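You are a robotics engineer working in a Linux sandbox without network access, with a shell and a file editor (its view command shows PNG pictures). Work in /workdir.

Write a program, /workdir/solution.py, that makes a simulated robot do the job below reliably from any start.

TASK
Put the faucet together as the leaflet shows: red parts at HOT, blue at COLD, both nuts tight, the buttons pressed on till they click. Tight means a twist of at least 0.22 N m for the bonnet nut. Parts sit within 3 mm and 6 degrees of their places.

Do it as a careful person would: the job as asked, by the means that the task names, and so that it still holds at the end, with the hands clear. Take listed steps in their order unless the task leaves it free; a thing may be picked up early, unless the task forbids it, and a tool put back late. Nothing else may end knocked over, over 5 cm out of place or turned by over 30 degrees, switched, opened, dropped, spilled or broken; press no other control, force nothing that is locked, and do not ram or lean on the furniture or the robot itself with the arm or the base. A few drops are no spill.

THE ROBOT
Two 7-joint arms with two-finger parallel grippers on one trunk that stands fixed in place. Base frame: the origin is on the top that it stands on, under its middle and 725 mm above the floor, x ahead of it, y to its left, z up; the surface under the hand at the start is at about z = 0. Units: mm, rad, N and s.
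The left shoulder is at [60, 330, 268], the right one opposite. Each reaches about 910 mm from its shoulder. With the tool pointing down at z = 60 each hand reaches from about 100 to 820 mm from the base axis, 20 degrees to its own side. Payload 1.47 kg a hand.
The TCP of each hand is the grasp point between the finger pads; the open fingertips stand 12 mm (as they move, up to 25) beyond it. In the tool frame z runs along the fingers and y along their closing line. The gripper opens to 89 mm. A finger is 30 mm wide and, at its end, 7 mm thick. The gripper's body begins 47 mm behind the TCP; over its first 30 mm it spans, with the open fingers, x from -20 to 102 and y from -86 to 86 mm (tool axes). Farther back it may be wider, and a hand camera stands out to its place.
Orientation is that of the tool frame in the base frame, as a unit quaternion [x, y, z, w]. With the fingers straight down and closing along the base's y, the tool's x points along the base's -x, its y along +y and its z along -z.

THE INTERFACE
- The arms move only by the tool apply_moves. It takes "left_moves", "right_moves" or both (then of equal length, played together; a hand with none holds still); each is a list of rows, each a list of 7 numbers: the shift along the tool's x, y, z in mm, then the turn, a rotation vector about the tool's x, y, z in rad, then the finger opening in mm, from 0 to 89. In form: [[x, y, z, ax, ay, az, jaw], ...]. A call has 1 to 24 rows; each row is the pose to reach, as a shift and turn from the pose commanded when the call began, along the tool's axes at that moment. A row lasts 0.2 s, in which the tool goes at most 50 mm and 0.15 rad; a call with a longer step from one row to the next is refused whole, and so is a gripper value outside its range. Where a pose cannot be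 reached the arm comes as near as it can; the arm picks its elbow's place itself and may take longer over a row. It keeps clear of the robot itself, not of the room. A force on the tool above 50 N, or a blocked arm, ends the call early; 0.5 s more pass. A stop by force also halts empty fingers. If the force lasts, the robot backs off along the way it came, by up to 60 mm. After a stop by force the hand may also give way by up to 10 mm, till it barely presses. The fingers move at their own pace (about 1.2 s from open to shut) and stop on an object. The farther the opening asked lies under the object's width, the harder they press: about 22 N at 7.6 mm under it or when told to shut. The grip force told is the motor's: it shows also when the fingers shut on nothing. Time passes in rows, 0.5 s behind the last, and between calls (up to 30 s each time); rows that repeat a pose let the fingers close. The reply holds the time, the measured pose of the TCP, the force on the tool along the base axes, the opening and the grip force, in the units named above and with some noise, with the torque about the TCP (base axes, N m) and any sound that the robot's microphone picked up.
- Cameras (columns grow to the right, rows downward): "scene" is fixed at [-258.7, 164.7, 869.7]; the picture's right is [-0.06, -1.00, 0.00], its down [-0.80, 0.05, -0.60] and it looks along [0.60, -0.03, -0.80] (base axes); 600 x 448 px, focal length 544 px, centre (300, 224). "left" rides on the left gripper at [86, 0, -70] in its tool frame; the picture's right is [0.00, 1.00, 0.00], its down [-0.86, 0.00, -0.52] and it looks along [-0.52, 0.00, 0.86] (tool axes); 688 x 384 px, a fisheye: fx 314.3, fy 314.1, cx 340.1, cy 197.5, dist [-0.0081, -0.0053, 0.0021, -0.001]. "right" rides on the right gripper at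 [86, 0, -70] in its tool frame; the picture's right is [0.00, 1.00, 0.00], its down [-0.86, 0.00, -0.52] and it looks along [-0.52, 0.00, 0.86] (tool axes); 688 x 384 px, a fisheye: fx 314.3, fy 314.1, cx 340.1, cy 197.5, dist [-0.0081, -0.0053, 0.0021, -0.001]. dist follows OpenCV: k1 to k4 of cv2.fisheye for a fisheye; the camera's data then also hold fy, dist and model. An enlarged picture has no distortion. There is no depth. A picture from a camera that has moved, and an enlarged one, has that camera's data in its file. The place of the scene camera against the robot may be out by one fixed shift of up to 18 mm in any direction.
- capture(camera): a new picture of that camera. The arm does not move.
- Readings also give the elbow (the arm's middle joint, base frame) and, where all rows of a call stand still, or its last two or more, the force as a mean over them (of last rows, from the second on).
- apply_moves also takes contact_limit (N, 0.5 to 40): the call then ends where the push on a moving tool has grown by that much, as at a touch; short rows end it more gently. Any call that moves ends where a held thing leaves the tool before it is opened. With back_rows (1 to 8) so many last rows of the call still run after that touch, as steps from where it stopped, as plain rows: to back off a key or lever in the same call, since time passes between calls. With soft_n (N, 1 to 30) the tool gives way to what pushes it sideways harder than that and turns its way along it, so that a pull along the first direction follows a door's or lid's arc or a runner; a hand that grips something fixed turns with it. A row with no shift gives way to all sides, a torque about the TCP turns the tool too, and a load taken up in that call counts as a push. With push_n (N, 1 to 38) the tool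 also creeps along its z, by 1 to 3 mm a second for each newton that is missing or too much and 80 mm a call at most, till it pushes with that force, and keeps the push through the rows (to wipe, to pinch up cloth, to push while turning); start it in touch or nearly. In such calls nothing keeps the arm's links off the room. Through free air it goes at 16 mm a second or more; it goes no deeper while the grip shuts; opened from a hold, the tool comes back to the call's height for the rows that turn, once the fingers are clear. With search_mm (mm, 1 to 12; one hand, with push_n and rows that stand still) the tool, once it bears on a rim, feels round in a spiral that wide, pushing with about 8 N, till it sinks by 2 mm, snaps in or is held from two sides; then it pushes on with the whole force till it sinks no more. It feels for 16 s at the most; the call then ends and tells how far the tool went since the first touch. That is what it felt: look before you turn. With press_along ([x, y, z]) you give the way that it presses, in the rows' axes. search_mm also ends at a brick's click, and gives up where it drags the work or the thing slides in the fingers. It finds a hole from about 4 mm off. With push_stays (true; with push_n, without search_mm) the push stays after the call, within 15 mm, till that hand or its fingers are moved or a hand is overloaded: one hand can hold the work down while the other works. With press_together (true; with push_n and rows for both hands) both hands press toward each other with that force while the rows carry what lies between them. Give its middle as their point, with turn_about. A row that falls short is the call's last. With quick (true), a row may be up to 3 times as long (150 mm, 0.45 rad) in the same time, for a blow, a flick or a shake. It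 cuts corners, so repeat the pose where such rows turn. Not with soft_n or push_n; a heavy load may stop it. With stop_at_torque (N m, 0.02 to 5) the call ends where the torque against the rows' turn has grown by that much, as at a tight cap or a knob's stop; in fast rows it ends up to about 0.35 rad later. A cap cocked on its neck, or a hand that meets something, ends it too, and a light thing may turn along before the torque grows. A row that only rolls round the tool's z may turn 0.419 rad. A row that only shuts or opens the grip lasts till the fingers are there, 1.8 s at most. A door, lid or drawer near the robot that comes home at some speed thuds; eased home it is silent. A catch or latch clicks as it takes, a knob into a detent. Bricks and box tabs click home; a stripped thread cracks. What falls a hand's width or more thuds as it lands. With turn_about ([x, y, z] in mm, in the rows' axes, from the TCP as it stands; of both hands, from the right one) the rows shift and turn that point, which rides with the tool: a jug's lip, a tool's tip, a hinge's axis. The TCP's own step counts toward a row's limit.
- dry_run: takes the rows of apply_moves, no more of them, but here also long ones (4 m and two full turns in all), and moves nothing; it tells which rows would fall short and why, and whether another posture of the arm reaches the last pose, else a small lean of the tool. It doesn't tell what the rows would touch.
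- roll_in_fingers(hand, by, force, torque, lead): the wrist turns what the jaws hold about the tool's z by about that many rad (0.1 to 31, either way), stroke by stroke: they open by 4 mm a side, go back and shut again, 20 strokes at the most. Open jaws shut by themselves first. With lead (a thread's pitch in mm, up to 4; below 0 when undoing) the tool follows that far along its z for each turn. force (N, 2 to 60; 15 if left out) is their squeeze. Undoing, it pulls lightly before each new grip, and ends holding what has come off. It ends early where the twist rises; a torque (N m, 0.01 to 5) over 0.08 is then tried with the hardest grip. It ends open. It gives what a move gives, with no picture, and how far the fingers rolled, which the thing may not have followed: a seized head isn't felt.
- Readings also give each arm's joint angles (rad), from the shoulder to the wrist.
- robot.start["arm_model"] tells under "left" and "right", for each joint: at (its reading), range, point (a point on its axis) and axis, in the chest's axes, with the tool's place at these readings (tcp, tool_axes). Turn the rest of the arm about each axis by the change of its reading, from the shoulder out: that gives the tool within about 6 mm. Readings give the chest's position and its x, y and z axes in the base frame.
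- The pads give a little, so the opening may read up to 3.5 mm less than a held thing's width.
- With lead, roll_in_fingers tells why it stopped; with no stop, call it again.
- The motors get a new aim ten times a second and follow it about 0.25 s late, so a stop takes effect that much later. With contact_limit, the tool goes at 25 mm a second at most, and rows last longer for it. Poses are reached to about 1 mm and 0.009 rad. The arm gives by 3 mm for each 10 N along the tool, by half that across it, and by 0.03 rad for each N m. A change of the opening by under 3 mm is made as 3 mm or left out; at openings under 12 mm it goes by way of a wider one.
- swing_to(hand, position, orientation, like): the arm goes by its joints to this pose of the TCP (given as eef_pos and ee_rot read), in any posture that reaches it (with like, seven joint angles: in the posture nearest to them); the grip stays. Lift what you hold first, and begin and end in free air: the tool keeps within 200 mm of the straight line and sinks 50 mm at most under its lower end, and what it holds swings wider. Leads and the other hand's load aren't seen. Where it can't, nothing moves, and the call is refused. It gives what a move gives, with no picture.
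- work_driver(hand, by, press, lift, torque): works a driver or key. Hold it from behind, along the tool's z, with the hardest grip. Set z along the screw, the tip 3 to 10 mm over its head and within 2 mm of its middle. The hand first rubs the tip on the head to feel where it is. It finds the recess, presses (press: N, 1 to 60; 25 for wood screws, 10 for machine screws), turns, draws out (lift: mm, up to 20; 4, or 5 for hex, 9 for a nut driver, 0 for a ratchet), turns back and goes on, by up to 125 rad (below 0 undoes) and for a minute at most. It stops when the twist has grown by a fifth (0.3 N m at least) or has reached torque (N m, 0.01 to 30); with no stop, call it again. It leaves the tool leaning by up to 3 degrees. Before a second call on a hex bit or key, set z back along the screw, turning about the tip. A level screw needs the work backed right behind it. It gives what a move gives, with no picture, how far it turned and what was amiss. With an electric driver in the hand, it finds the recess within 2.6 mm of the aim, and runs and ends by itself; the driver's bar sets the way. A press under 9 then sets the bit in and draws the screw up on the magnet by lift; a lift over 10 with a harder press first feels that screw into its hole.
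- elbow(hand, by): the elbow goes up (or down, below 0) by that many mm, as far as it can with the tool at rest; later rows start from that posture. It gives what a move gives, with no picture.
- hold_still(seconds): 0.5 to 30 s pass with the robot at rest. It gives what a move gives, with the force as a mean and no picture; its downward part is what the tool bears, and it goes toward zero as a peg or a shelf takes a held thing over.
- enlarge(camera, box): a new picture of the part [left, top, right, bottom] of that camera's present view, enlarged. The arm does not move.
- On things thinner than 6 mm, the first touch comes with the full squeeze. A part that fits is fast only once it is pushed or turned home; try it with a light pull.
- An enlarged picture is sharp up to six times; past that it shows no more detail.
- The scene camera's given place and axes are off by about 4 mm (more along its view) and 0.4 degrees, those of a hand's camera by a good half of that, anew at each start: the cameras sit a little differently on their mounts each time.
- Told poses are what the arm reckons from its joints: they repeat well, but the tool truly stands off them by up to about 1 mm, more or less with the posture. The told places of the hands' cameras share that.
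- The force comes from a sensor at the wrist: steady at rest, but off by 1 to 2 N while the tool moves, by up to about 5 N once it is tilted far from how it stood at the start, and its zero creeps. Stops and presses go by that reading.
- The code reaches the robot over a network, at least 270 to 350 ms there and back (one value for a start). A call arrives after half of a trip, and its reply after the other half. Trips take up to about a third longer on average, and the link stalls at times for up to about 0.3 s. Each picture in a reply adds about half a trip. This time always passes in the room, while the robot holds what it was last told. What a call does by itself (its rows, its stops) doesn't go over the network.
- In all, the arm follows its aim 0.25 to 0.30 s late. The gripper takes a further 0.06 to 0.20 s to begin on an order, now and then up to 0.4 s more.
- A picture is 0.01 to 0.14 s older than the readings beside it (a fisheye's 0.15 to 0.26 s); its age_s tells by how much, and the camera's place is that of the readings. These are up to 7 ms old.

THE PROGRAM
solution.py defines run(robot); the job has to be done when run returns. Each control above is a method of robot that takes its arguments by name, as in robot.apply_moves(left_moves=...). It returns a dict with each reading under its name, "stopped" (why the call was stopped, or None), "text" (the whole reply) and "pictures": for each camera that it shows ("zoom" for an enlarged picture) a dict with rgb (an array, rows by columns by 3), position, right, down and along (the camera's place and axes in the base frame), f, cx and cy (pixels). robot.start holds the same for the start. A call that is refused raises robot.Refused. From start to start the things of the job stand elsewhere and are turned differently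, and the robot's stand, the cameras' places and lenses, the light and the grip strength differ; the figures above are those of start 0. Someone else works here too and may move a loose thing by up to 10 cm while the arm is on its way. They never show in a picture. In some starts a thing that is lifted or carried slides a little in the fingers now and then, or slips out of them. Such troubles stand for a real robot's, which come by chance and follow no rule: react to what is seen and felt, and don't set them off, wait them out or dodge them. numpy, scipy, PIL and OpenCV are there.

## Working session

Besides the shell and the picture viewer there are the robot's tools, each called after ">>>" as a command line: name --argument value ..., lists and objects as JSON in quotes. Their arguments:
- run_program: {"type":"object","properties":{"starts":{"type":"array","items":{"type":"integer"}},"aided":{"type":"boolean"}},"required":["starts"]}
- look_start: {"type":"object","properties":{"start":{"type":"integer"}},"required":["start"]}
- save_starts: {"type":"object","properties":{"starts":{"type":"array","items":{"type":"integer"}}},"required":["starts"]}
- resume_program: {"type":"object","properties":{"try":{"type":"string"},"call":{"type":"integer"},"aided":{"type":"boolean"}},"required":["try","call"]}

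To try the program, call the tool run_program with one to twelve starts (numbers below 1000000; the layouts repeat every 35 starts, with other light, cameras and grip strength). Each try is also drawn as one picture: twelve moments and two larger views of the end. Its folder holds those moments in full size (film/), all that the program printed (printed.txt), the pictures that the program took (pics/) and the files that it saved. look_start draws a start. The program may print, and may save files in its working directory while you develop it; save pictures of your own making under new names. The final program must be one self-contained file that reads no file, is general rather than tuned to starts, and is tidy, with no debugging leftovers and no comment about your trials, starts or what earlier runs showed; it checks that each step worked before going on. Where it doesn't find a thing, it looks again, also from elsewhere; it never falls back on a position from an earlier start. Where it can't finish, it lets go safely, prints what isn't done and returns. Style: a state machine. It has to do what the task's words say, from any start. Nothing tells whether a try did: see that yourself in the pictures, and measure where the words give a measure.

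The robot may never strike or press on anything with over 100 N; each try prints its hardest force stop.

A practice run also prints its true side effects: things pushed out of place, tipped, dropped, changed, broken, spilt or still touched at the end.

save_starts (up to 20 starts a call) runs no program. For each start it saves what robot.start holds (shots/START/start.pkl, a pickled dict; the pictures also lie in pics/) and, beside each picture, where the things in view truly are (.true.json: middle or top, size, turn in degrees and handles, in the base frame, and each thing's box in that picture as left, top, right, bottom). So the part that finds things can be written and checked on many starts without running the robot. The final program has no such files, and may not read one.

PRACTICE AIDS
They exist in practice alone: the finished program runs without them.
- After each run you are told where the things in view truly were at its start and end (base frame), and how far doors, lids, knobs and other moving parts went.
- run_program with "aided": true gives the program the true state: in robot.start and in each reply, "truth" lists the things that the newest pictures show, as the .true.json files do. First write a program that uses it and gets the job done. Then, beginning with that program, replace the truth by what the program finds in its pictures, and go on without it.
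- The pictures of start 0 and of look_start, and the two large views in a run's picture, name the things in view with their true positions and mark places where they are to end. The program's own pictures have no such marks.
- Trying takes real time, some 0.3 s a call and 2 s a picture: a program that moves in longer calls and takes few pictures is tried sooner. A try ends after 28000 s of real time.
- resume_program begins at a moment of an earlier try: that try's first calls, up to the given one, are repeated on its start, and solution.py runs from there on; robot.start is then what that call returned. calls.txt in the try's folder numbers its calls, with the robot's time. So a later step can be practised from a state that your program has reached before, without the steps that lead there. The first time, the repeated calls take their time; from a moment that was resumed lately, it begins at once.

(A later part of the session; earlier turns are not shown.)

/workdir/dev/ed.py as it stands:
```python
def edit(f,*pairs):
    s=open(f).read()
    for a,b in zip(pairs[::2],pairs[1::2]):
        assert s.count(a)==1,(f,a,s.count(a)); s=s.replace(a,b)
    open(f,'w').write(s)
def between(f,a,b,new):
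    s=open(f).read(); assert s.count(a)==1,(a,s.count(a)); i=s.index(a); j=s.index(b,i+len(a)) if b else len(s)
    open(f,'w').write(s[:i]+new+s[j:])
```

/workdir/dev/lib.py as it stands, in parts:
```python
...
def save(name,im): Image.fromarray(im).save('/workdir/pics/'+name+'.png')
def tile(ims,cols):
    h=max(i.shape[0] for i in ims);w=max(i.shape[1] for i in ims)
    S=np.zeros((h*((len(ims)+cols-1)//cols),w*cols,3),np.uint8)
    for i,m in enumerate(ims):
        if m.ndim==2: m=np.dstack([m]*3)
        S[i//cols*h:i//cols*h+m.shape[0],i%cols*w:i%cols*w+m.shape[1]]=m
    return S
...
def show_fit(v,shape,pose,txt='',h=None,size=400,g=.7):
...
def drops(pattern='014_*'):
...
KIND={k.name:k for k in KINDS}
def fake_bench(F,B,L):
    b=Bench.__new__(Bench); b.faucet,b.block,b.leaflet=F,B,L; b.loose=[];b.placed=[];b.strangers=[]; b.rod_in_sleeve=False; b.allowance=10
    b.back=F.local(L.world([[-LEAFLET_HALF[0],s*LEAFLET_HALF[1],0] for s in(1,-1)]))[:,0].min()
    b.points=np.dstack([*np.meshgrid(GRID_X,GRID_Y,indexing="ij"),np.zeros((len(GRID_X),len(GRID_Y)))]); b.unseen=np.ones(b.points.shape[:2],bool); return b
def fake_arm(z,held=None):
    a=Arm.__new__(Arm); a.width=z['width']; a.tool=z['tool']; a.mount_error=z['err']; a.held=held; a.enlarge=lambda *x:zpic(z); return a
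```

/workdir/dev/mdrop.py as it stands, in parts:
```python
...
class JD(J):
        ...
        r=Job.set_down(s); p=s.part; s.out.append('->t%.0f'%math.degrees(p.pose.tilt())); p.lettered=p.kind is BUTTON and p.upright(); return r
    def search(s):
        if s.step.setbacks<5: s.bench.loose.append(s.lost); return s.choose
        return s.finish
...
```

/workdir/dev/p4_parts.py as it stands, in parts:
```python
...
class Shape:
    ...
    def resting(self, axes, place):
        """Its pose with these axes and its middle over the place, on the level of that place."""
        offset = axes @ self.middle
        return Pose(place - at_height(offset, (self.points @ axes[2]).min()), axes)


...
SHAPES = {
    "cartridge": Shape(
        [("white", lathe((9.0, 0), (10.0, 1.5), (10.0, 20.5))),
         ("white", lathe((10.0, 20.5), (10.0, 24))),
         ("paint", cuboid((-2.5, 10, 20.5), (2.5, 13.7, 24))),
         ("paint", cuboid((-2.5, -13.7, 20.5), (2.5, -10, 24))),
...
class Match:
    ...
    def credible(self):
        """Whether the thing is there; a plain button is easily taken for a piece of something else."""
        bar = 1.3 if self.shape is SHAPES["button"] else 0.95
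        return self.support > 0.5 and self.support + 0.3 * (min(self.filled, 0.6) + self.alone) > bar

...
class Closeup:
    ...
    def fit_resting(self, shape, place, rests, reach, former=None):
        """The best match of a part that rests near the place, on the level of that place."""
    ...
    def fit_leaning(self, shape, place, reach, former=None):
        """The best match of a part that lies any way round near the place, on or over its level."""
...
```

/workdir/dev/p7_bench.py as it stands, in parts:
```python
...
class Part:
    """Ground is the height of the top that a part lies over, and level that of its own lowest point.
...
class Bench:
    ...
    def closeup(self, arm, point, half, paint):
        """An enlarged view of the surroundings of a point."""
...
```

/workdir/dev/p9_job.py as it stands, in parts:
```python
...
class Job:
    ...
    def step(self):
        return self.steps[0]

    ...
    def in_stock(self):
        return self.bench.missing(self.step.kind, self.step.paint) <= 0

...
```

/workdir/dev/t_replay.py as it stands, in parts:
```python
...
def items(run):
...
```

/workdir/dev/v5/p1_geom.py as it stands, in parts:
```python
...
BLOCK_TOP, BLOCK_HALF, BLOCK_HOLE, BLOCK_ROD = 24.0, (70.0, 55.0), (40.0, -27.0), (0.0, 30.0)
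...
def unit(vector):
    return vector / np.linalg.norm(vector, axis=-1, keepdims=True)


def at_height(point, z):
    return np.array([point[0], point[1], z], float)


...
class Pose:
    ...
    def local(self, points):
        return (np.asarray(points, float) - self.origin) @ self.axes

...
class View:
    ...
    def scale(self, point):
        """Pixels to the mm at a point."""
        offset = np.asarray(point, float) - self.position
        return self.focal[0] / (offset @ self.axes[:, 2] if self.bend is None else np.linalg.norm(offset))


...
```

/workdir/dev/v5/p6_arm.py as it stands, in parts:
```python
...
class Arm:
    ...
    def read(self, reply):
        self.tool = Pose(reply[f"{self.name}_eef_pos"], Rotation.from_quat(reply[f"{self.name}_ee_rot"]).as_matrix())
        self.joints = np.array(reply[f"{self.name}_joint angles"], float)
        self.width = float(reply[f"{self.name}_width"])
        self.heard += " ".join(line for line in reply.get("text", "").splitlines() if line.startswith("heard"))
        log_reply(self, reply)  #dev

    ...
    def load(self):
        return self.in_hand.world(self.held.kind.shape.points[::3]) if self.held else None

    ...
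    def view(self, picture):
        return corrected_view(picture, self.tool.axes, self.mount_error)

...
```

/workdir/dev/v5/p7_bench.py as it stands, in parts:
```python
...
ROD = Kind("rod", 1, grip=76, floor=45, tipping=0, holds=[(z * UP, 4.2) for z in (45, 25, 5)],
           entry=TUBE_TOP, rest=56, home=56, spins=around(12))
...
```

```bash
cd /workdir/dev; export OMP_NUM_THREADS=1; cp /tmp/fitted.pkl /tmp/fitted_old.pkl; rm /tmp/fitted.pkl; time timeout 570 python3 t_mdrop.py 2>&1 | cut -c1-200 | tail -40; python3 -c "
import pickle; print(len(pickle.load(open('/tmp/fitted.pkl','rb'))), len(pickle.load(open('/tmp/fitted_old.pkl','rb'))))"
```

```text
not located 35.0 cartridge
off 36.8 nut [ 0.36  1.24 -1.74] 31.866250792138633 42
off 37.2 nut [  0.32  -1.82 -16.7 ] 90.0 90
not located 37.5 rod
off 41.6 cartridge [ 4.07 -0.78 -0.07] 100.9962462310754 102
off 43.3 rod [ 4.97 -0.43 -0.07] 86.0 86
not located 45.0 nut
not located 45.8 rod
off 48.1 rod [-0.74  1.56 10.54] 70.17285450902068 86
off 48.2 cartridge [-1.1  -2.   -8.28] 87.03665067649648 90
off 48.7 nut [ 2.32 -2.77  0.15] 0.0 0
not located 51.1 button
off 51.2 handle [-2.44  5.34  0.  ] 0.0 0
not located 54.2 rod
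71 71
real	0m41.216s
user	0m39.936s
sys	0m0.890s
```

```bash
cd /workdir/dev; export OMP_NUM_THREADS=1; cat > t_nl.py <<'E'
from mdrop import *
old={e['tag'] for e in pickle.load(open('/tmp/fitted_old.pkl','rb'))}; new={e['tag'] for e in pickle.load(open('/tmp/fitted.pkl','rb'))}
print('lost',old-new,'gained',new-old)
ims=[]
for e in drops():
    if e['tag'].split()[0] not in sys.argv[1:] or not e['z']: continue
    b=fake_bench(e['F'],e['B'],e['L']); c=e['centre']; kind=KIND[e['kind']]
    cu=b.closeup(fake_arm(e['z']),c,62,e['paint']); g=40 if c[2]>40 else 0
    sh=kind.shape; m=cu.fit_resting(sh,at_height(c+[5,-5,0],g),sh.rests[sh is ROD.shape:],25); l=cu.fit_leaning(sh,at_height(c+[5,-5,0],g),25)
    print(e['tag'],c,e['truth']['tilt'],e['F'].local(c),m,l)
    ims+= [show_fit(cu.view,sh,m.pose,e['tag']+' rest',h=int(cu.view.scale(c)*55),size=300),show_fit(cu.view,sh,l.pose,'lean',h=int(cu.view.scale(c)*55),size=300)]
save('z',tile(ims,4))
E
python3 t_nl.py 35.0 37.5 45.0 45.8 51.1 54.2 48.1 43.3
```

```text
lost {'51.1 button', '37.5 rod'} gained {'37.2 nut', '51.6 cartridge'}
35.0 cartridge [388.  38. 124.] 0 [-17.47  -1.32 124.  ] [[393.8  41.   74.5] tilt 0 yaw 14.8 sup 0.56 fill 0.86 alone 0.13] [[390.5  41.1  94.8] tilt 12 yaw -0.7 sup 0.56 fill 0.70 alone 0.68]
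37.5 rod [539. -25.   5.] 86 [-133.97   -0.3     5.  ] [[540.3 -64.1   4.9] tilt 86 yaw -104.9 sup 0.52 fill 0.80 alone 0.24] [[533.9 -29.2  10.8] tilt 87 yaw 116.0 sup 0.57 fill 0.54 alone 0.63]
43.3 rod [733. 279.   5.] 86 [ -91.12 -315.42    5.  ] [[738.  278.6   4.9] tilt 86 yaw 157.3 sup 0.83 fill 0.83 alone 0.88] [[726.9 274.1  27.1] tilt 128 yaw -52.8 sup 0.77 fill 0.76 alone 0.90]
45.0 nut [ 753. -781.   12.] 90 [198.5  684.37  12.  ] [[ 755.8 -801.8    7.1] tilt 0 yaw 0.0 sup 0.24 fill 0.84 alone -0.32] [[ 744.7 -778.9   22.9] tilt 114 yaw -180.0 sup 0.22 fill 0.86 alone -0.55]
45.8 rod [ 422. -143.   96.] 2 [-17.56  -1.14  96.  ] [[ 419.9 -125.9   44.9] tilt 86 yaw -44.7 sup 0.37 fill 0.73 alone 0.32] [[ 439.6 -146.6   66. ] tilt 118 yaw -43.3 sup 0.53 fill 0.75 alone 0.37]
48.1 rod [524.  24.   5.] 86 [-124.02  -87.47    5.  ] [[525.2  21.8   4.9] tilt 86 yaw -4.2 sup 0.77 fill 0.89 alone 0.98] [[523.9  23.5   9.5] tilt 70 yaw 0.0 sup 0.91 fill 0.87 alone 0.98]
51.1 button [ 737. -509.   10.] 90 [-30.62 481.6   10.  ] [[ 738.9 -508.3    9.4] tilt 90 yaw 18.7 sup 0.80 fill 0.82 alone 1.00] [[ 735.7 -507.    11.9] tilt 125 yaw 52.8 sup 0.97 fill 0.80 alone 1.00]
54.2 rod [495. 345.  18.] 67 [ 123.16 -294.17   18.  ] [[494.3 354.    4.9] tilt 86 yaw -80.7 sup 0.08 fill 0.12 alone 0.46] [[511.2 310.6  20.6] tilt 110 yaw -59.8 sup 0.38 fill 0.48 alone 0.73]
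```

View /workdir/pics/z.png

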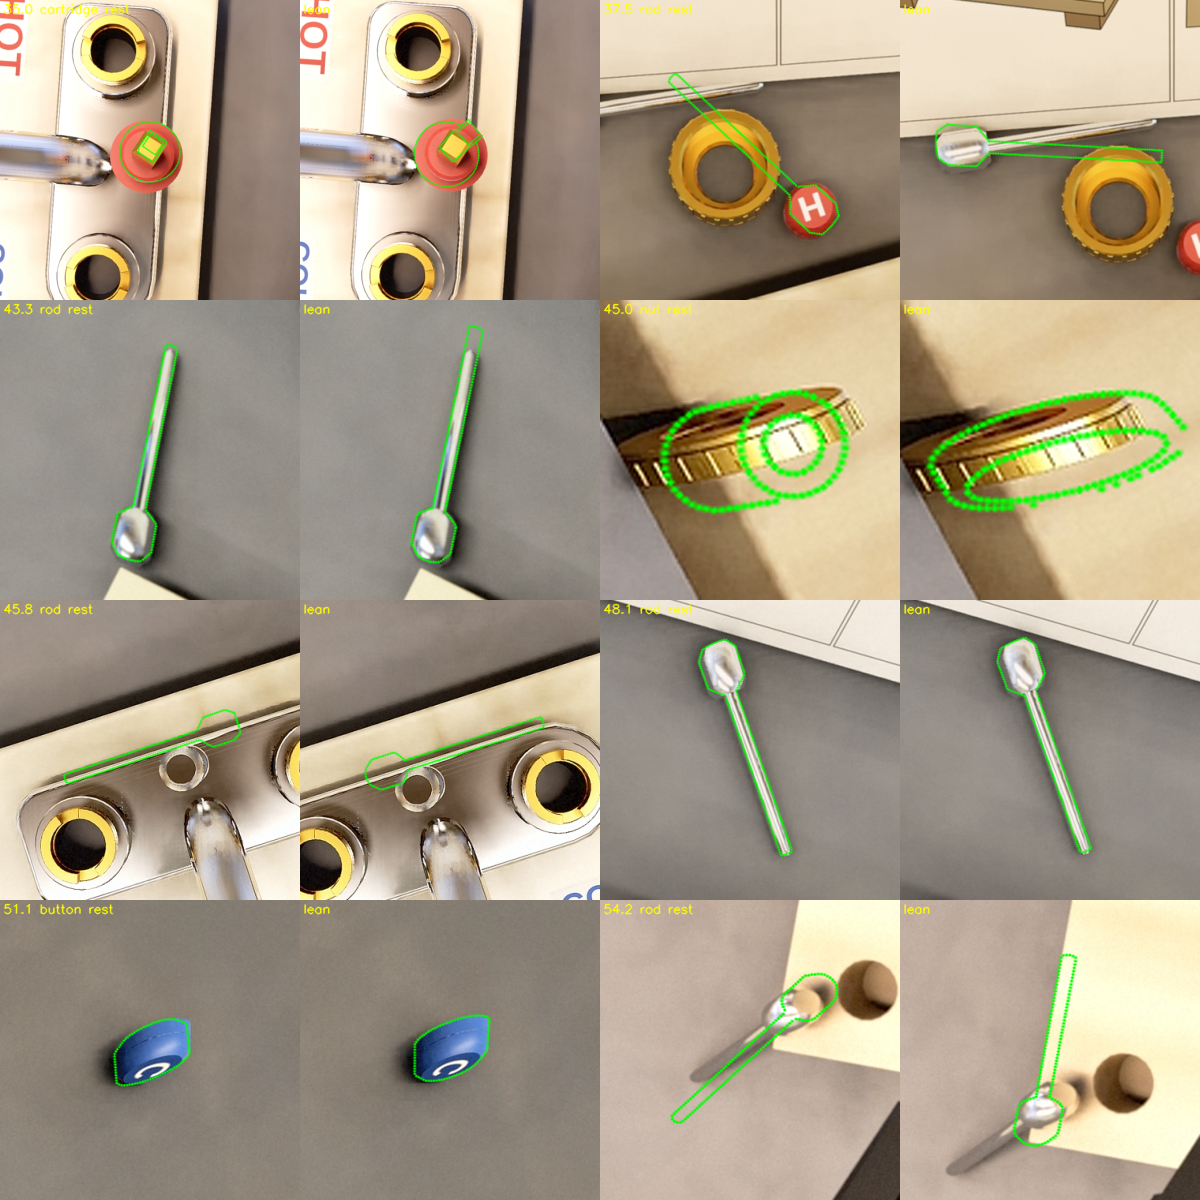

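```bash
cd /workdir/dev; export OMP_NUM_THREADS=1; (timeout 570 python3 t_replay.py cartridge,button,nut,handle 0/2 '015_*' '017_*' > /tmp/a 2>&1 &  timeout 570 python3 t_replay.py cartridge,button,nut,handle 1/2 '015_*' '017_*' > /tmp/b 2>&1; wait); wc -l /tmp/a /tmp/b; tail -3 /tmp/a /tmp/b
```

```text
   677 /tmp/a
   715 /tmp/b
  1392 totaltail: option used in invalid context -- 3
```

```bash
cd /workdir/dev; cat /tmp/a /tmp/b > /tmp/replay.txt; cat > t_bar.py <<'E'
import re,collections,sys
rows=[]
for l in open('/tmp/replay.txt'):
    m=re.match(r'(\S+) (\S+) (\S+) (\S+) (\d+) \[\[(.*?)\] tilt (\S+) yaw (\S+) sup (\S+) fill (\S+) alone (\S+)\]',l)
    if not m: print('??',l[:150]); continue
    z,st,pa,k,lev,pos,t,y,s,f,a=m.groups(); s,f,a=map(float,(s,f,a))
    rows.append((z,st,pa,k,int(lev),pos,int(t),s,f,a,s+.3*(min(f,.6)+a)))
G=collections.defaultdict(list)
for r in rows: G[r[0]].append(r)
size={'cartridge':36,'button':11,'nut':21,'handle':31}
for z,rs in G.items():
    ok=[r for r in rs if r[7]>.5 and r[10]>(1.3 if r[3]=='button' else .95)]
    best=max(rs,key=lambda r:r[10]-(.35 if r[3]=='button' else 0))
    bar=1.3 if best[3]=='button' else .95
    if best[10]<bar+.12 and best[10]>bar-.2: print('OK ' if ok else 'no ',*best[:10],'%.2f'%best[10])
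E
python3 t_bar.py | sed 's/_start/:/' | head -120
```

```text
OK  015:3:6 survey - nut 0  651.9 -394.     7.1 0 0.56 0.87 1.0 1.04
no  017:35:87 search - nut 0  222.5 -567.6   19.3 90 0.48 0.44 0.87 0.87
no  017:35:212 search - handle 0  254.8 -513.    28.  90 0.46 0.49 0.75 0.83
OK  017:39:5 survey - nut 0  497.5 -477.4    7.1 0 0.56 0.85 1.0 1.04
no  017:42:73 search - nut 0  220.1 -542.8   19.3 90 0.72 -0.81 1.0 0.78
OK  017:45:7 survey - nut 0  613.  -402.     7.1 0 0.56 0.84 1.0 1.04
no  017:47:6 survey - handle 0 223.6 244.3  22.9 101 0.41 0.7 0.72 0.81
no  017:47:21 sight_seats - nut 0 479.5  91.   19.3 90 0.56 -0.25 1.0 0.79
OK  015:5:7 survey - nut 0  338.8 -484.     7.1 0 0.53 0.9 1.0 1.01
OK  015:8:2 survey red cartridge 0 421.7 409.6  34.5 0 0.56 0.32 1.0 0.96
no  015:8:19 survey - handle 0 489.7 -44.5  28.  90 0.41 0.7 0.7 0.80
OK  017:38:5 survey - nut 0  481.9 -396.3    7.1 0 0.58 0.89 1.0 1.06
OK  017:38:6 survey - nut 0  651.6 -391.9    7.1 0 0.53 0.85 1.0 1.01
OK  017:44:2 survey red cartridge 0 485.1 368.3  34.5 0 0.55 0.53 1.0 1.01
no  017:52:2 survey red cartridge 0 476.1 -15.3  34.5 0 0.56 0.04 1.0 0.87
```

```bash
cd /workdir/dev; cat zs.py; grep -c button /tmp/replay.txt; python3 - <<'E'
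exec(open('t_bar.py').read().split('G=')[0])
import numpy as np
G=collections.defaultdict(list)
for r in rows: G[r[0]].append(r)
B=[];C=[]
for z,rs in G.items():
    b=[r for r in rs if r[3]=='button']; c=[r for r in rs if r[3]=='cartridge']
    if not b: continue
    b=max(b,key=lambda r:r[10]); c=max(c,key=lambda r:r[10]) if c else None
    if b[10]>1.0 and b[10]<1.45: print(z,b[1:], '| cart',c and '%.2f'%c[10])
E
```

```text
"""zs.py run:n run:n ... -> pics/z.png"""
from lib import *
ims=[]; cache={}
for a in sys.argv[1:]:
    run,n=a.split(':')
    if run not in cache: cache[run]={z['n']:z for z in zooms(run)}
    z=cache[run][int(n)]; v,h=zview(z); s=420 if len(sys.argv)>3 else 640
    im=cv2.resize(gam(v.rgb,.8),(s,s),interpolation=cv2.INTER_AREA); cv2.putText(im,a,(3,14),0,.5,(255,255,0),1,cv2.LINE_AA); ims.append(im)
save('z',tile(ims,min(4,len(ims)) if len(ims)!=6 else 3))
219
015_start3:4 ('survey', 'blue', 'button', 0, ' 522.8 -424.3    6.1', 0, 0.94, 0.77, 1.0, 1.42) | cart 0.37
015_start6:2 ('survey', 'red', 'button', 0, ' 428.5 -120.6    6.1', 0, 0.95, 0.75, 1.0, 1.43) | cart 0.41
017_start35:5 ('survey', 'blue', 'button', 0, '416.4 338.1   9.4', 90, 0.84, 0.84, 0.61, 1.2029999999999998) | cart 1.41
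017_start35:38 ('search', 'blue', 'button', 0, '351.  428.6   9.4', 90, 0.79, 0.84, 0.51, 1.123) | cart 1.37
017_start42:1 ('survey', 'red', 'button', 0, '222.9 121.9   6.1', 0, 0.91, 0.67, -0.09, 1.063) | cart 1.46
017_start42:28 ('search', 'red', 'button', 0, '454.7 -99.9   9.4', 90, 0.69, 0.89, 0.44, 1.002) | cart 1.45
017_start45:3 ('survey', 'blue', 'button', 0, ' 685.4 -388.     6.1', 0, 0.96, 0.8, 1.0, 1.44) | cart 0.34
015_start16:1 ('survey', 'red', 'button', 0, '211.3 -39.9   9.4', 90, 0.86, 0.9, 0.0, 1.04) | cart 1.43
015_start16:2 ('survey', 'red', 'button', 0, ' 452.6 -174.     6.1', 0, 0.95, 0.9, 1.0, 1.43) | cart 0.44
015_start16:4 ('survey', 'blue', 'button', 0, ' 590.9 -340.4    6.1', 0, 0.96, 0.81, 1.0, 1.44) | cart 0.36
015_start5:2 ('survey', 'red', 'button', 0, ' 549.6 -270.4    6.1', 0, 0.95, 0.86, 1.0, 1.43) | cart 0.35
017_start36:1 ('survey', 'red', 'button', 0, '257.3 138.    6.1', 0, 0.93, 0.83, -0.27, 1.0290000000000001) | cart 1.48
017_start38:4 ('survey', 'blue', 'button', 0, ' 522.7 -421.1    6.1', 0, 0.94, 0.84, 1.0, 1.42) | cart 0.36
017_start44:2 ('survey', 'red', 'button', 0, '488.6 370.8   9.4', 90, 0.66, 0.88, 0.72, 1.056) | cart 1.01
```

```bash
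cd /workdir/dev; sed -i 's/bar = 1.3 if self.shape/bar = 1.25 if self.shape/' p4_parts.py; cat > t_fitz.py <<'E'
"""t_fitz.py run:n:kind ... : draw the resting fit"""
from t_replay import *
ims=[]
for a in sys.argv[1:]:
    run,n,kind=a.split(':')
    for b,state,z,ks in items(run):
        if z['n']==int(n):
            k=KIND[kind]; c=b.closeup(fake_arm(z),z['point'],0,ks[0][1]); pl=at_height(z['point'],0)
            m=c.fit_resting(k.shape,pl,k.shape.rests[k is ROD:],25); print(a,m,c.view.scale(pl),np.degrees(np.arccos(unit(c.view.position-pl)[2])))
            ims.append(show_fit(c.view,k.shape,m.pose,a,size=400))
save('z',tile(ims,4))
E
python3 t_fitz.py 015_start3:6:nut 017_start39:5:nut 015_start5:7:nut 017_start38:6:nut 017_start52:2:cartridge 015_start8:2:cartridge 017_start44:2:cartridge 017_start38:5:nut
```

```text
015_start3:6:nut [[ 651.9 -394.     7.1] tilt 0 yaw 0.0 sup 0.56 fill 0.87 alone 1.00] 2.915852607181364 50.05269257637604
017_start39:5:nut [[ 497.5 -477.4    7.1] tilt 0 yaw 0.0 sup 0.56 fill 0.85 alone 1.00] 2.8130549010640746 50.90079334544598
015_start5:7:nut [[ 338.8 -484.     7.1] tilt 0 yaw 0.0 sup 0.53 fill 0.90 alone 1.00] 3.0997053511377075 50.349121878544956
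017_start38:6:nut [[ 651.6 -391.9    7.1] tilt 0 yaw 0.0 sup 0.53 fill 0.85 alone 1.00] 2.935163804135249 49.89181475407877
017_start52:2:cartridge [[476.1 -15.3  34.5] tilt 0 yaw 46.3 sup 0.56 fill 0.04 alone 1.00] 4.7582062072193185 23.64406896285778
015_start8:2:cartridge [[421.7 409.6  34.5] tilt 0 yaw 35.4 sup 0.56 fill 0.32 alone 1.00] 4.743199792439546 25.959817712298694
017_start44:2:cartridge [[485.1 368.3  34.5] tilt 0 yaw 54.6 sup 0.55 fill 0.53 alone 1.00] 4.751974535311565 25.068503748961803
017_start38:5:nut [[ 481.9 -396.3    7.1] tilt 0 yaw 0.0 sup 0.58 fill 0.89 alone 1.00] 3.3274938980355118 47.168022006125575
```

View /workdir/pics/z.png

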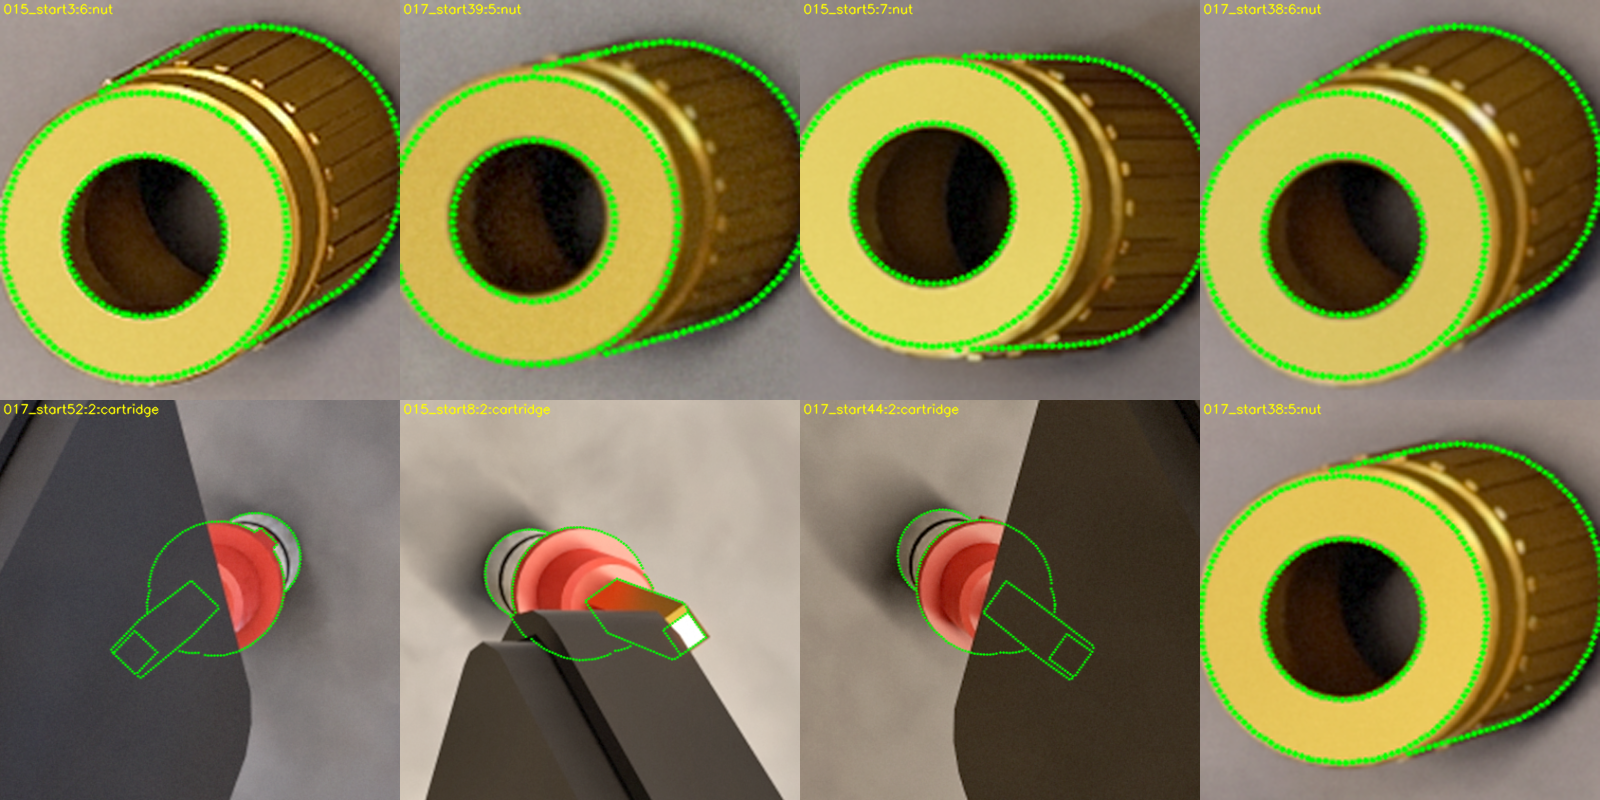

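```bash
cd /workdir/dev; export OMP_NUM_THREADS=1; cat > t_sleeve.py <<'E'
from t_replay import *
for run in sorted(d.split('/')[-1] for a in sys.argv[1:] for d in glob.glob('/workdir/runs/'+a)):
    for b,state,z,ks in items(run):
        if ks[0][0] is ROD and state=='pick' and z['point'][2]>50:
            c=b.closeup(fake_arm(z),z['point'],0,None); looks=SHAPES['rod in sleeve']
            p=Part(ROD,None,looks.resting(np.eye(3),at_height(z['point'],BLOCK_TOP)),BLOCK_TOP,sleeved=True)
            m=c.fit_resting(looks,at_height(z['point'],24),looks.rests,18,p.pose)
            print(run,z['n'],m,m.credible(),flush=True)
E
(timeout 500 python3 t_sleeve.py '015_*' '017_*' '013_start[1479]' > /tmp/a 2>&1 & timeout 500 python3 t_mdrop.py 0 1 > /tmp/b 2>&1; wait); cat /tmp/a; cut -c1-200 /tmp/b
```

```text
Traceback (most recent call last):
  File "/workdir/dev/t_mdrop.py", line 22, in <module>
    try: st=st()
            ~~^^
  File "/workdir/dev/mdrop.py", line 20, in search
    if s.step.setbacks<5: s.bench.loose.append(s.lost); return s.choose
                                               ^^^^^^
AttributeError: 'JD' object has no attribute 'lost'
```

```bash
cd /workdir/dev; export OMP_NUM_THREADS=1; grep -n "locate rod" /workdir/runs/015_start*/log.txt | head -5; grep -n -B2 "locate rod" /workdir/runs/015_start5/log.txt | cut -c1-150
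python3 - <<'E'
from ed import *
edit('mdrop.py',"    def search(s):\n","    def in_stock(s): return any(map(s.step.takes,s.bench.loose))\n    def search(s):\n")
edit('t_replay.py',"            if ks[0][0] is ROD and state","            if ks[0][0] is ROD and state")
edit('t_sleeve.py',"z['point'][2]>50","z['point'][2]>30")
E
```

```text
/workdir/runs/015_start10/log.txt:594: 631.1 locate rod [[208.8  30.8  45. ] tilt 0 yaw 0.0 sup 0.95 fill 0.64 alone 1.00]
/workdir/runs/015_start12/log.txt:824: 782.2 locate rod [[184.5 -77.4  45. ] tilt 0 yaw 0.0 sup 0.81 fill 0.69 alone 1.00]
/workdir/runs/015_start13/log.txt:680: 662.1 locate rod [[575.4 217.9  45. ] tilt 0 yaw 0.0 sup 0.90 fill 0.55 alone 1.00]
/workdir/runs/015_start14/log.txt:562: 598.5 locate rod [[198.3 -18.9  45. ] tilt 0 yaw 0.0 sup 0.93 fill 0.66 alone 1.00]
/workdir/runs/015_start15/log.txt:634: 650.3 locate rod [[706.3 212.6  45. ] tilt 0 yaw 0.0 sup 0.90 fill 0.56 alone 1.00]
642- 647.8    -> [193.9  60.2 156.8] yaw 75.0 w 24.70 f [0.3, 0.1, -0.2] Tz 0.01 q3 0.06  
643- 647.8 zoom 63 right [193.44  59.9   45.  ]
644: 647.8 locate rod [[195.9  60.9  45. ] tilt 0 yaw 0.0 sup 0.92 fill 0.69 alone 1.00]
```

```bash
cd /workdir/dev; export OMP_NUM_THREADS=1; (timeout 560 python3 t_sleeve.py '015_*' '017_*' '013_start[1479]' > /tmp/a 2>&1 & timeout 560 python3 t_mdrop.py 0 1 > /tmp/b 2>&1; wait); cat /tmp/a; cut -c1-200 /tmp/b
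```

```text
013_start1 55 [[480.5 303.2  45. ] tilt 0 yaw 0.0 sup 0.89 fill 0.68 alone 0.65] True
013_start4 53 [[190.9 -45.2  45. ] tilt 0 yaw 0.0 sup 0.94 fill 0.69 alone 0.68] True
013_start7 48 [[530.8 219.   45. ] tilt 0 yaw 0.0 sup 0.94 fill 0.68 alone 0.70] True
013_start9 60 [[546.2 218.1  45. ] tilt 0 yaw 0.0 sup 0.87 fill 0.64 alone 0.70] True
015_start10 57 [[208.8  30.8  45. ] tilt 0 yaw 0.0 sup 0.95 fill 0.67 alone 0.61] True
015_start12 72 [[184.5 -77.4  45. ] tilt 0 yaw 0.0 sup 0.81 fill 0.72 alone 0.61] True
015_start13 63 [[575.4 217.9  45. ] tilt 0 yaw 0.0 sup 0.90 fill 0.66 alone 0.73] True
015_start14 47 [[198.3 -18.9  45. ] tilt 0 yaw 0.0 sup 0.93 fill 0.69 alone 0.70] True
015_start15 56 [[706.3 212.6  45. ] tilt 0 yaw 0.0 sup 0.90 fill 0.69 alone 0.55] True
015_start16 54 [[ 161.5 -100.6   45. ] tilt 0 yaw 0.0 sup 0.97 fill 0.75 alone 0.50] True
015_start18 47 [[586.6 253.   45. ] tilt 0 yaw 0.0 sup 0.93 fill 0.71 alone 0.59] True
015_start19 55 [[504.8 227.8  45. ] tilt 0 yaw 0.0 sup 0.91 fill 0.66 alone 0.65] True
015_start3 59 [[263.2  31.5  45. ] tilt 0 yaw 0.0 sup 0.92 fill 0.68 alone 0.63] True
015_start5 63 [[195.9  60.9  45. ] tilt 0 yaw 0.0 sup 0.92 fill 0.69 alone 0.56] True
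015_start6 53 [[165.3  79.9  45. ] tilt 0 yaw 0.0 sup 0.88 fill 0.75 alone 0.67] True
015_start8 59 [[627.7 257.9  45. ] tilt 0 yaw 0.0 sup 0.87 fill 0.66 alone 0.64] True
017_start36 71 [[480.  304.4  45. ] tilt 0 yaw 0.0 sup 0.87 fill 0.68 alone 0.65] True
017_start38 56 [[262.8  31.1  45. ] tilt 0 yaw 0.0 sup 0.95 fill 0.68 alone 0.67] True
017_start39 56 [[190.9 -45.5  45. ] tilt 0 yaw 0.0 sup 0.91 fill 0.68 alone 0.65] True
017_start40 68 [[195.1  60.4  45. ] tilt 0 yaw 0.0 sup 0.88 fill 0.67 alone 0.61] True
017_start42 62 [[530.1 219.4  45. ] tilt 0 yaw 0.0 sup 0.87 fill 0.67 alone 0.66] True
017_start44 66 [[546.7 217.8  45. ] tilt 0 yaw 0.0 sup 0.91 fill 0.63 alone 0.68] True
017_start47 58 [[183.7 -75.9  45. ] tilt 0 yaw 0.0 sup 0.81 fill 0.77 alone 0.69] True
36.0 handle     OK   [24. 94. 54.] t14 Lh p0 s6(11) ->t0 Rh(39) cpu 5 
36.1 cartridge  OK   [111. 101.  15.] t79 Lc p0 s11(6) ->t0 Lc(76) cpu 5 
36.2 button     OK   [  -9. -265.    6.] t180 Lb p-15 s0(49) ->t99 Lb p0 s11(64) ->t0 Lb(55) cpu 6 
36.3 rod        OK   [   9. -264.    5.] t86 Lr(12) cpu 4 
36.4 button     OK   [-192.  248.    9.] t90 Rb p-10 s11(50) ->t0 Rb(62) cpu 5 
36.5 nut        OK   [176.  98.   7.] t180 Ln p-20 s0(22) ->t90 Ln p-5 s6(63) ->t0 Ln(58) cpu 6 
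36.6 handle     OK   [-49. 145.  12.] t0 Lh(16) cpu 8 
36.7 cartridge  OK   [-42. -24.  74.] t0 Lc(9) cpu 4 
36.8 nut        OK   [-151.   29.   16.] t32 Ln p25 s-11(5) ->t0 Ln(50) cpu 5 
37.1 handle     OK   [-118.  191.   12.] t180 Rh p-14 s0(14) ->t90 Rh p-25 s6(66) ->t0 Rh(66) cpu 5 
37.2 nut        OK   [ 10. -17.  59.] t90 Rn p-5 s11(-1) ->t90 Rn p-5 s6(81) ->t0 Rn(45) cpu 6 
37.3 handle     OK   [126. 106.  12.] t0 Rh(10) cpu 4 
37.4 cartridge  OK   [ -98. -173.   12.] t102 Lc p0 s0(23) ->t102 Lc p-15 s0(7) ->t102 Lc p50 s11(37) ->t0 Lc(74) cpu 5 
37.6 button     OK   [-52. 241.   6.] t0 Rb(38) cpu 4 
37.7 nut        OK   [-102.   17.    7.] t180 Rn p-10 s11(3) ->t99 Rn p0 s0(74) ->t0 Rn(59) cpu 7 
38.0 handle     OK   [42. 18. 59.] t149 Lh p15 s11(2) ->t99 Rh p-30 s6(26) ->t0 Rh(67) cpu 5 
38.1 rod        OK   [-79. -62.   5.] t86 Rr p0 s0(7) ->t86 Rr(13) cpu 5 
38.2 button     OK   [-38. 224.   9.] t90 Rb p10 s11(13) ->t0 Rb(79) cpu 5 
38.3 cartridge  OK   [191.  11.  15.] t81 Rc p0 s0(46) ->t0 Rc(101) cpu 4 
38.4 button     OK   [-79. -37.   6.] t180 Rb p5 s11(4) ->t180 Rb p-15 s0(73) ->t99 Lb p0 s11(42) ->t0 Lb(67) cpu 8 
38.5 handle     OK   [-96.  48.  12.] t0 Lh p15 s7(-0) ->t0 Lh(55) cpu 5 
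38.6 nut        OK   [ 21. 297.   7.] t180 Rn p-20 s0(69) ->t90 Rn p-5 s6(87) ->t0 Rn(90) cpu 6 
38.7 nut        OK   [119. 137.   7.] t0 Rn(25) cpu 4 
40.0 button     OK   [82. 38. 46.] t0 Lb(2) cpu 4 
40.1 rod        OK   [-94.  42.   5.] t86 Rr p10 s0(13) ->t86 Rr(58) cpu 4 
40.3 cartridge  OK   [ 187. -150.   15.] t82 Rc p25 s-6(10) ->t0 Lc(86) cpu 4 
40.4 nut        OK   [133. 126.   7.] t0 Rn(12) cpu 4 
40.5 handle     OK   [-173. -161.   12.] t0 Lh p8 s11(9) ->t0 Lh(20) cpu 5 
40.6 handle     OK   [  17. -157.   12.] t0 Rh(3) cpu 4 
41.0 rod        OK   [  -6. -389.    5.] t86 Rr p0 s-6(11) ->t86 Rr(32) cpu 11 
41.1 handle     OK   [134.  37.  12.] t180 Lh p-7 s0(27) ->t99 Lh p0 s0(27) ->t99 Lh p-30 s6(20) ->t0 Lh(31) cpu 8 
41.2 nut        OK   [ 31. 168.   7.] t0 Rn(29) cpu 4 
41.4 handle     OK   [-140.   23.   12.] t180 Lh p-25 s-6(8) ->t99 Lh p-30 s6(14) ->t0 Lh(31) cpu 7 
41.5 cartridge  OK   [ 45. 143.  16.] t86 Rc p0 s11(5) ->t86 Rc p-5 s0(79) ->t0 Rc(90) cpu 5 
41.6 cartridge  OK   [-165. -201.   12.] t101 Rc p-15 s0(27) ->t0 Rc(38) cpu 8 
41.7 button     OK   [-91. 118.   6.] t180 Rb p-15 s0(14) ->t99 Rb p0 s11(65) ->t0 Rb(61) cpu 6 
43.0 handle     OK   [  84. -256.   12.] t0 Lh p0 s0(29) ->t0 Lh(67) cpu 5 
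43.1 cartridge  OK   [ 66. -70.  55.] t80 Lc p-30 s-11(3) ->t0 Lc(77) cpu 5 
43.2 nut        OK   [-76. 194.   7.] t180 Ln p-20 s0(30) ->t90 Ln p-5 s6(64) ->t0 Ln(94) cpu 16 
43.3 rod        OK   [ -95. -319.    5.] t86 Lr p0 s11(5) ->t86 Lr(77) cpu 5 
43.4 handle     OK   [-54. 166.  12.] t0 Rh(27) cpu 4 
43.5 button     OK   [  9. 258.   6.] t0 Lb(86) cpu 4 
43.6 nut        OK   [-128.  -84.    7.] t180 Rn p-10 s6(10) ->t99 Rn p0 s0(40) ->t0 Rn(43) cpu 7 
43.7 cartridge  OK   [ -4. 109.  56.] t79 Lc p0 s0(14) ->t0 Lc(88) cpu 5 
45.1 cartridge  OK   [171. -61.  15.] t79 Rc p20 s6(11) ->t79 Rc p0 s0(73) ->t0 Rc(86) cpu 5 
45.3 handle     OK   [  87. -157.   12.] t0 Lh(17) cpu 4 
45.4 handle     OK   [-131.   41.   12.] t0 Lh(18) cpu 4 
45.5 button     OK   [-172.  139.    6.] t180 Rb p0 s11(7) ->t180 Rb p-15 s0(81) ->t99 Rb p0 s11(45) ->t0 Rb(92) cpu 8 
45.6 nut        OK   [114. 267.   7.] t180 Rn p-20 s0(60) ->t90 Rn p-5 s6(89) ->t0 Rn(89) cpu 6 
45.7 cartridge  OK   [-160.  237.   15.] t79 Rc p-10 s0(14) ->t0 Rc(102) cpu 5 [('unreach', array([ 465.16, -467.83,   65.52])), ('unreach', array([ 465.16, -467.83,   65.52]))]
47.0 cartridge  OK   [  26. -138.   16.] t87 Lc p0 s-11(3) ->t87 Rc p-5 s0(49) ->t0 Rc(78) cpu 6 [('unreach', array([ 405.5 , -236.96,   61.46])), ('unreach', array([ 405.5 , -236.96,   61.46]))]
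47.1 button     OK   [-71. 144.   6.] t180 Lb p-15 s0(23) ->t99 Lb p0 s11(68) ->t0 Lb(78) cpu 7 
47.2 rod        FAIL [-66. -75.   5.] t86 Rr p-5 s11(-1) ->t86 Rr(13) [there is no clear way ] Rr(13) [there is no clear way ] Rr(13) [there is no clear way ] Rr(13) [there is no clear way ] Rr(13) [t
```

```bash
cd /workdir/dev; export OMP_NUM_THREADS=1; tail -n +55 /tmp/b | cut -c1-400 | tail -20; (DEVLOG=/tmp/l472.txt timeout 300 python3 t_mdrop.py 0 1 47.2 | cut -c1-600 & timeout 400 python3 t_mdrop.py 0 1 $(python3 -c "
import pickle; print(' '.join(e['tag'].split()[0] for e in pickle.load(open('/tmp/fitted.pkl','rb'))[53:]))") | cut -c1-200 > /tmp/c; wait); cat /tmp/c; grep -v -e '->' /tmp/l472.txt | cut -c1-200 | head -70
```

```text
47.2 rod        FAIL [-66. -75.   5.] t86 Rr p-5 s11(-1) ->t86 Rr(13) [there is no clear way ] Rr(13) [there is no clear way ] Rr(13) [there is no clear way ] Rr(13) [there is no clear way ] Rr(13) [there is no clear way ] Rr(13) [there is no clear way ] Rr(13) [there is no clear way ] Rr(13) [there is no clear way ] Rr(13) [there is no clear way ] Rr(13) [there is no clear way ] Rr(13) [there is no clear way ] Rr(13) [there is no clear way ] Rr(13) [there is no clear way ] Rr(13) [there is no clear way ] cpu 262 
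47.3 nut        OK   [ 71. 205.   7.] t0 Rn(55) cpu 4 
48.0 nut        OK   [49. 86. 47.] t0 Ln(4) cpu 4 
48.1 rod        OK   [-122.  -88.   16.] t70 Lr p5 s11(4) ->t70 Lr(49) cpu 5 
48.2 cartridge  OK   [59. 87. 56.] t87 Rc p-5 s6(9) ->t87 Rc p-20 s0(38) ->t0 Rc(36) cpu 10 
48.3 cartridge  OK   [142. -17.  15.] t79 Lc p-20 s11(4) ->t79 Lc p0 s0(67) ->t0 Lc(89) cpu 5 
48.4 handle     OK   [ 20. 184.  12.] t0 Lh(36) cpu 4 
48.5 handle     OK   [-88. 172.  12.] t0 Lh(38) cpu 9 
48.7 nut        OK   [ 351. -126.    7.] t0 Ln p-15 s-11(67) ->t0 Ln(104) cpu 5 
51.2 handle     OK   [155. 460.  12.] t0 Rh(85) cpu 4 
51.3 handle     OK   [111.  29.  12.] t180 Rh p-7 s0(5) ->t90 Rh p-5 s0(48) ->t0 Rh(63) cpu 5 
51.4 nut        OK   [ 30. 212.   7.] t0 Rn(52) cpu 4 
51.5 cartridge  OK   [-148.   41.   12.] t101 Rc p50 s11(4) ->t0 Rc(93) cpu 5 
51.6 cartridge  FAIL [-186. -240.   16.] t81 Rc p-30 s6(6) [there is no clear way ] Rc p-30 s6(6) [there is no clear way ] Rc p-30 s6(6) [there is no clear way ] Rc p-30 s6(6) [there is no clear way ]
54.0 handle     OK   [-114.  157.   12.] t180 Rh p-20 s-6(16) ->t90 Lh p-25 s6(24) ->t0 Lh(65) cpu 6 
54.3 cartridge  OK   [ 55. 150.  34.] t0 Rc(16) cpu 4 
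54.4 nut        OK   [173.  -2.   7.] t180 Ln p-20 s0(34) ->t90 Ln p-5 s6(83) ->t0 Ln(107) cpu 7 
54.5 handle     OK   [-109.  166.   12.] t180 Rh p-20 s0(20) ->t90 Lh p-25 s6(24) ->t0 Lh(65) cpu 7 
54.6 nut        OK   [ 92. 367.   7.] t180 Rn p-20 s0(26) ->t90 Ln p-5 s6(56) ->t0 Ln(70) cpu 8 
   0.0 swing left [366.19 170.87 435.4 ] [180.   31.2]
   2.0 swing right [ 366.27 -169.83  435.03] [180.   31.2]
   4.1 grasp None
   4.1 grasp None
   4.1 grasp ('right', 'rod', array([374.96, 108.66,  27.81]), array([14.26, -5.  ]), 11, -0.9, 3.6, 187)
   4.1 move right [ 366.27 -169.83  435.03] 24.80 {}
   5.1 swing left [572.1 239.5 480. ] [-10.   0.]
   9.0 swing right [473.66  16.91 300.  ] [96.24  0.  ]
  11.9 swing right [377.75 109.36  93.75] [14.26  5.  ]
  14.8 move right [374.96 108.66  27.81] 24.80 {'contact_limit': 6}
  18.4 move right [374.96 108.66  27.81] 0 {}
  19.4 move right [377.75 109.36  93.75] 0 {}
  21.2 swing left [317.12  23.38 480.  ] [-50.   0.]
  23.1 swing left [473.62 256.87 460.  ] [-10.   0.]
  25.0 swing left [394.25 -68.54 480.  ] [-50.   0.]
  26.9 swing right [153.46 134.47  87.81] [162.73   5.  ]
  30.0 move right [153.46 134.47  26.81] 0 {'contact_limit': 3}
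  32.8 move right [153.46 134.47  26.81] 24.80 {}
  33.8 move right [153.46 134.47  96.81] 24.80 {}
  35.4 grasp ('right', 'rod', array([159.14, 132.71,  29.88]), array([-17.27,  45.  ]), 11, 12.6, 4.3, 59)
  35.4 swing left [531.28 110.04 480.  ] [-25.   0.]
  37.1 swing left [394.25 -68.54 480.  ] [-50.   0.]
  38.7 swing left [317.12  23.38 480.  ] [-50.   0.]
  40.6 swing left [572.1 239.5 480. ] [-10.   0.]
  42.5 move right [153.46 134.47 126.06] 24.80 {}
  43.7 grasp ('right', 'rod', array([159.14, 132.71,  29.88]), array([-17.27,  45.  ]), 11, 12.6, 4.3, 59)
  43.7 swing left [531.28 110.04 480.  ] [-25.   0.]
  45.2 swing left [394.25 -68.54 480.  ] [-50.   0.]
  46.8 swing left [317.12  23.38 480.  ] [-50.   0.]
  48.7 swing left [572.1 239.5 480. ] [-10.   0.]
  50.6 grasp ('right', 'rod', array([159.14, 132.71,  29.88]), array([-17.27,  45.  ]), 11, 12.6, 4.3, 59)
  50.6 swing left [531.28 110.04 480.  ] [-25.   0.]
  52.1 swing left [394.25 -68.54 480.  ] [-50.   0.]
  53.7 swing left [317.12  23.38 480.  ] [-50.   0.]
  55.6 swing left [572.1 239.5 480. ] [-10.   0.]
  57.5 grasp ('right', 'rod', array([159.14, 132.71,  29.88]), array([-17.27,  45.  ]), 11, 12.6, 4.3, 59)
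  57.5 swing left [531.28 110.04 480.  ] [-25.   0.]
  58.9 swing left [394.25 -68.54 480.  ] [-50.   0.]
  60.6 swing left [317.12  23.38 480.  ] [-50.   0.]
  62.5 swing left [572.1 239.5 480. ] [-10.   0.]
  64.4 grasp ('right', 'rod', array([159.14, 132.71,  29.88]), array([-17.27,  45.  ]), 11, 12.6, 4.3, 59)
  64.4 swing left [531.28 110.04 480.  ] [-25.   0.]
  65.8 swing left [394.25 -68.54 480.  ] [-50.   0.]
  67.5 swing left [317.12  23.38 480.  ] [-50.   0.]
  69.4 swing left [572.1 239.5 480. ] [-10.   0.]
  71.3 grasp ('right', 'rod', array([159.14, 132.71,  29.88]), array([-17.27,  45.  ]), 11, 12.6, 4.3, 59)
  71.3 swing left [531.28 110.04 480.  ] [-25.   0.]
  72.7 swing left [394.25 -68.54 480.  ] [-50.   0.]
  74.4 swing left [317.12  23.38 480.  ] [-50.   0.]
  76.2 swing left [572.1 239.5 480. ] [-10.   0.]
  78.1 grasp ('right', 'rod', array([159.14, 132.71,  29.88]), array([-17.27,  45.  ]), 11, 12.6, 4.3, 59)
  78.1 swing left [531.28 110.04 480.  ] [-25.   0.]
  79.6 swing left [394.25 -68.54 480.  ] [-50.   0.]
  81.2 swing left [317.12  23.38 480.  ] [-50.   0.]
  83.1 swing left [572.1 239.5 480. ] [-10.   0.]
  85.0 grasp ('right', 'rod', array([159.14, 132.71,  29.88]), array([-17.27,  45.  ]), 11, 12.6, 4.3, 59)
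  85.0 swing left [531.28 110.04 480.  ] [-25.   0.]
  86.5 swing left [394.25 -68.54 480.  ] [-50.   0.]
  88.1 swing left [317.12  23.38 480.  ] [-50.   0.]
  90.0 swing left [572.1 239.5 480. ] [-10.   0.]
  91.9 grasp ('right', 'rod', array([159.14, 132.71,  29.88]), array([-17.27,  45.  ]), 11, 12.6, 4.3, 59)
  91.9 swing left [531.28 110.04 480.  ] [-25.   0.]
  93.4 swing left [394.25 -68.54 480.  ] [-50.   0.]
  95.0 swing left [317.12  23.38 480.  ] [-50.   0.]
  96.9 swing left [572.1 239.5 480. ] [-10.   0.]
  98.8 grasp ('right', 'rod', array([159.14, 132.71,  29.88]), array([-17.27,  45.  ]), 11, 12.6, 4.3, 59)
  98.8 swing left [531.28 110.04 480.  ] [-25.   0.]
 100.3 swing left [394.25 -68.54 480.  ] [-50.   0.]
 101.9 swing left [317.12  23.38 480.  ] [-50.   0.]
 103.8 swing left [572.1 239.5 480. ] [-10.   0.]
```

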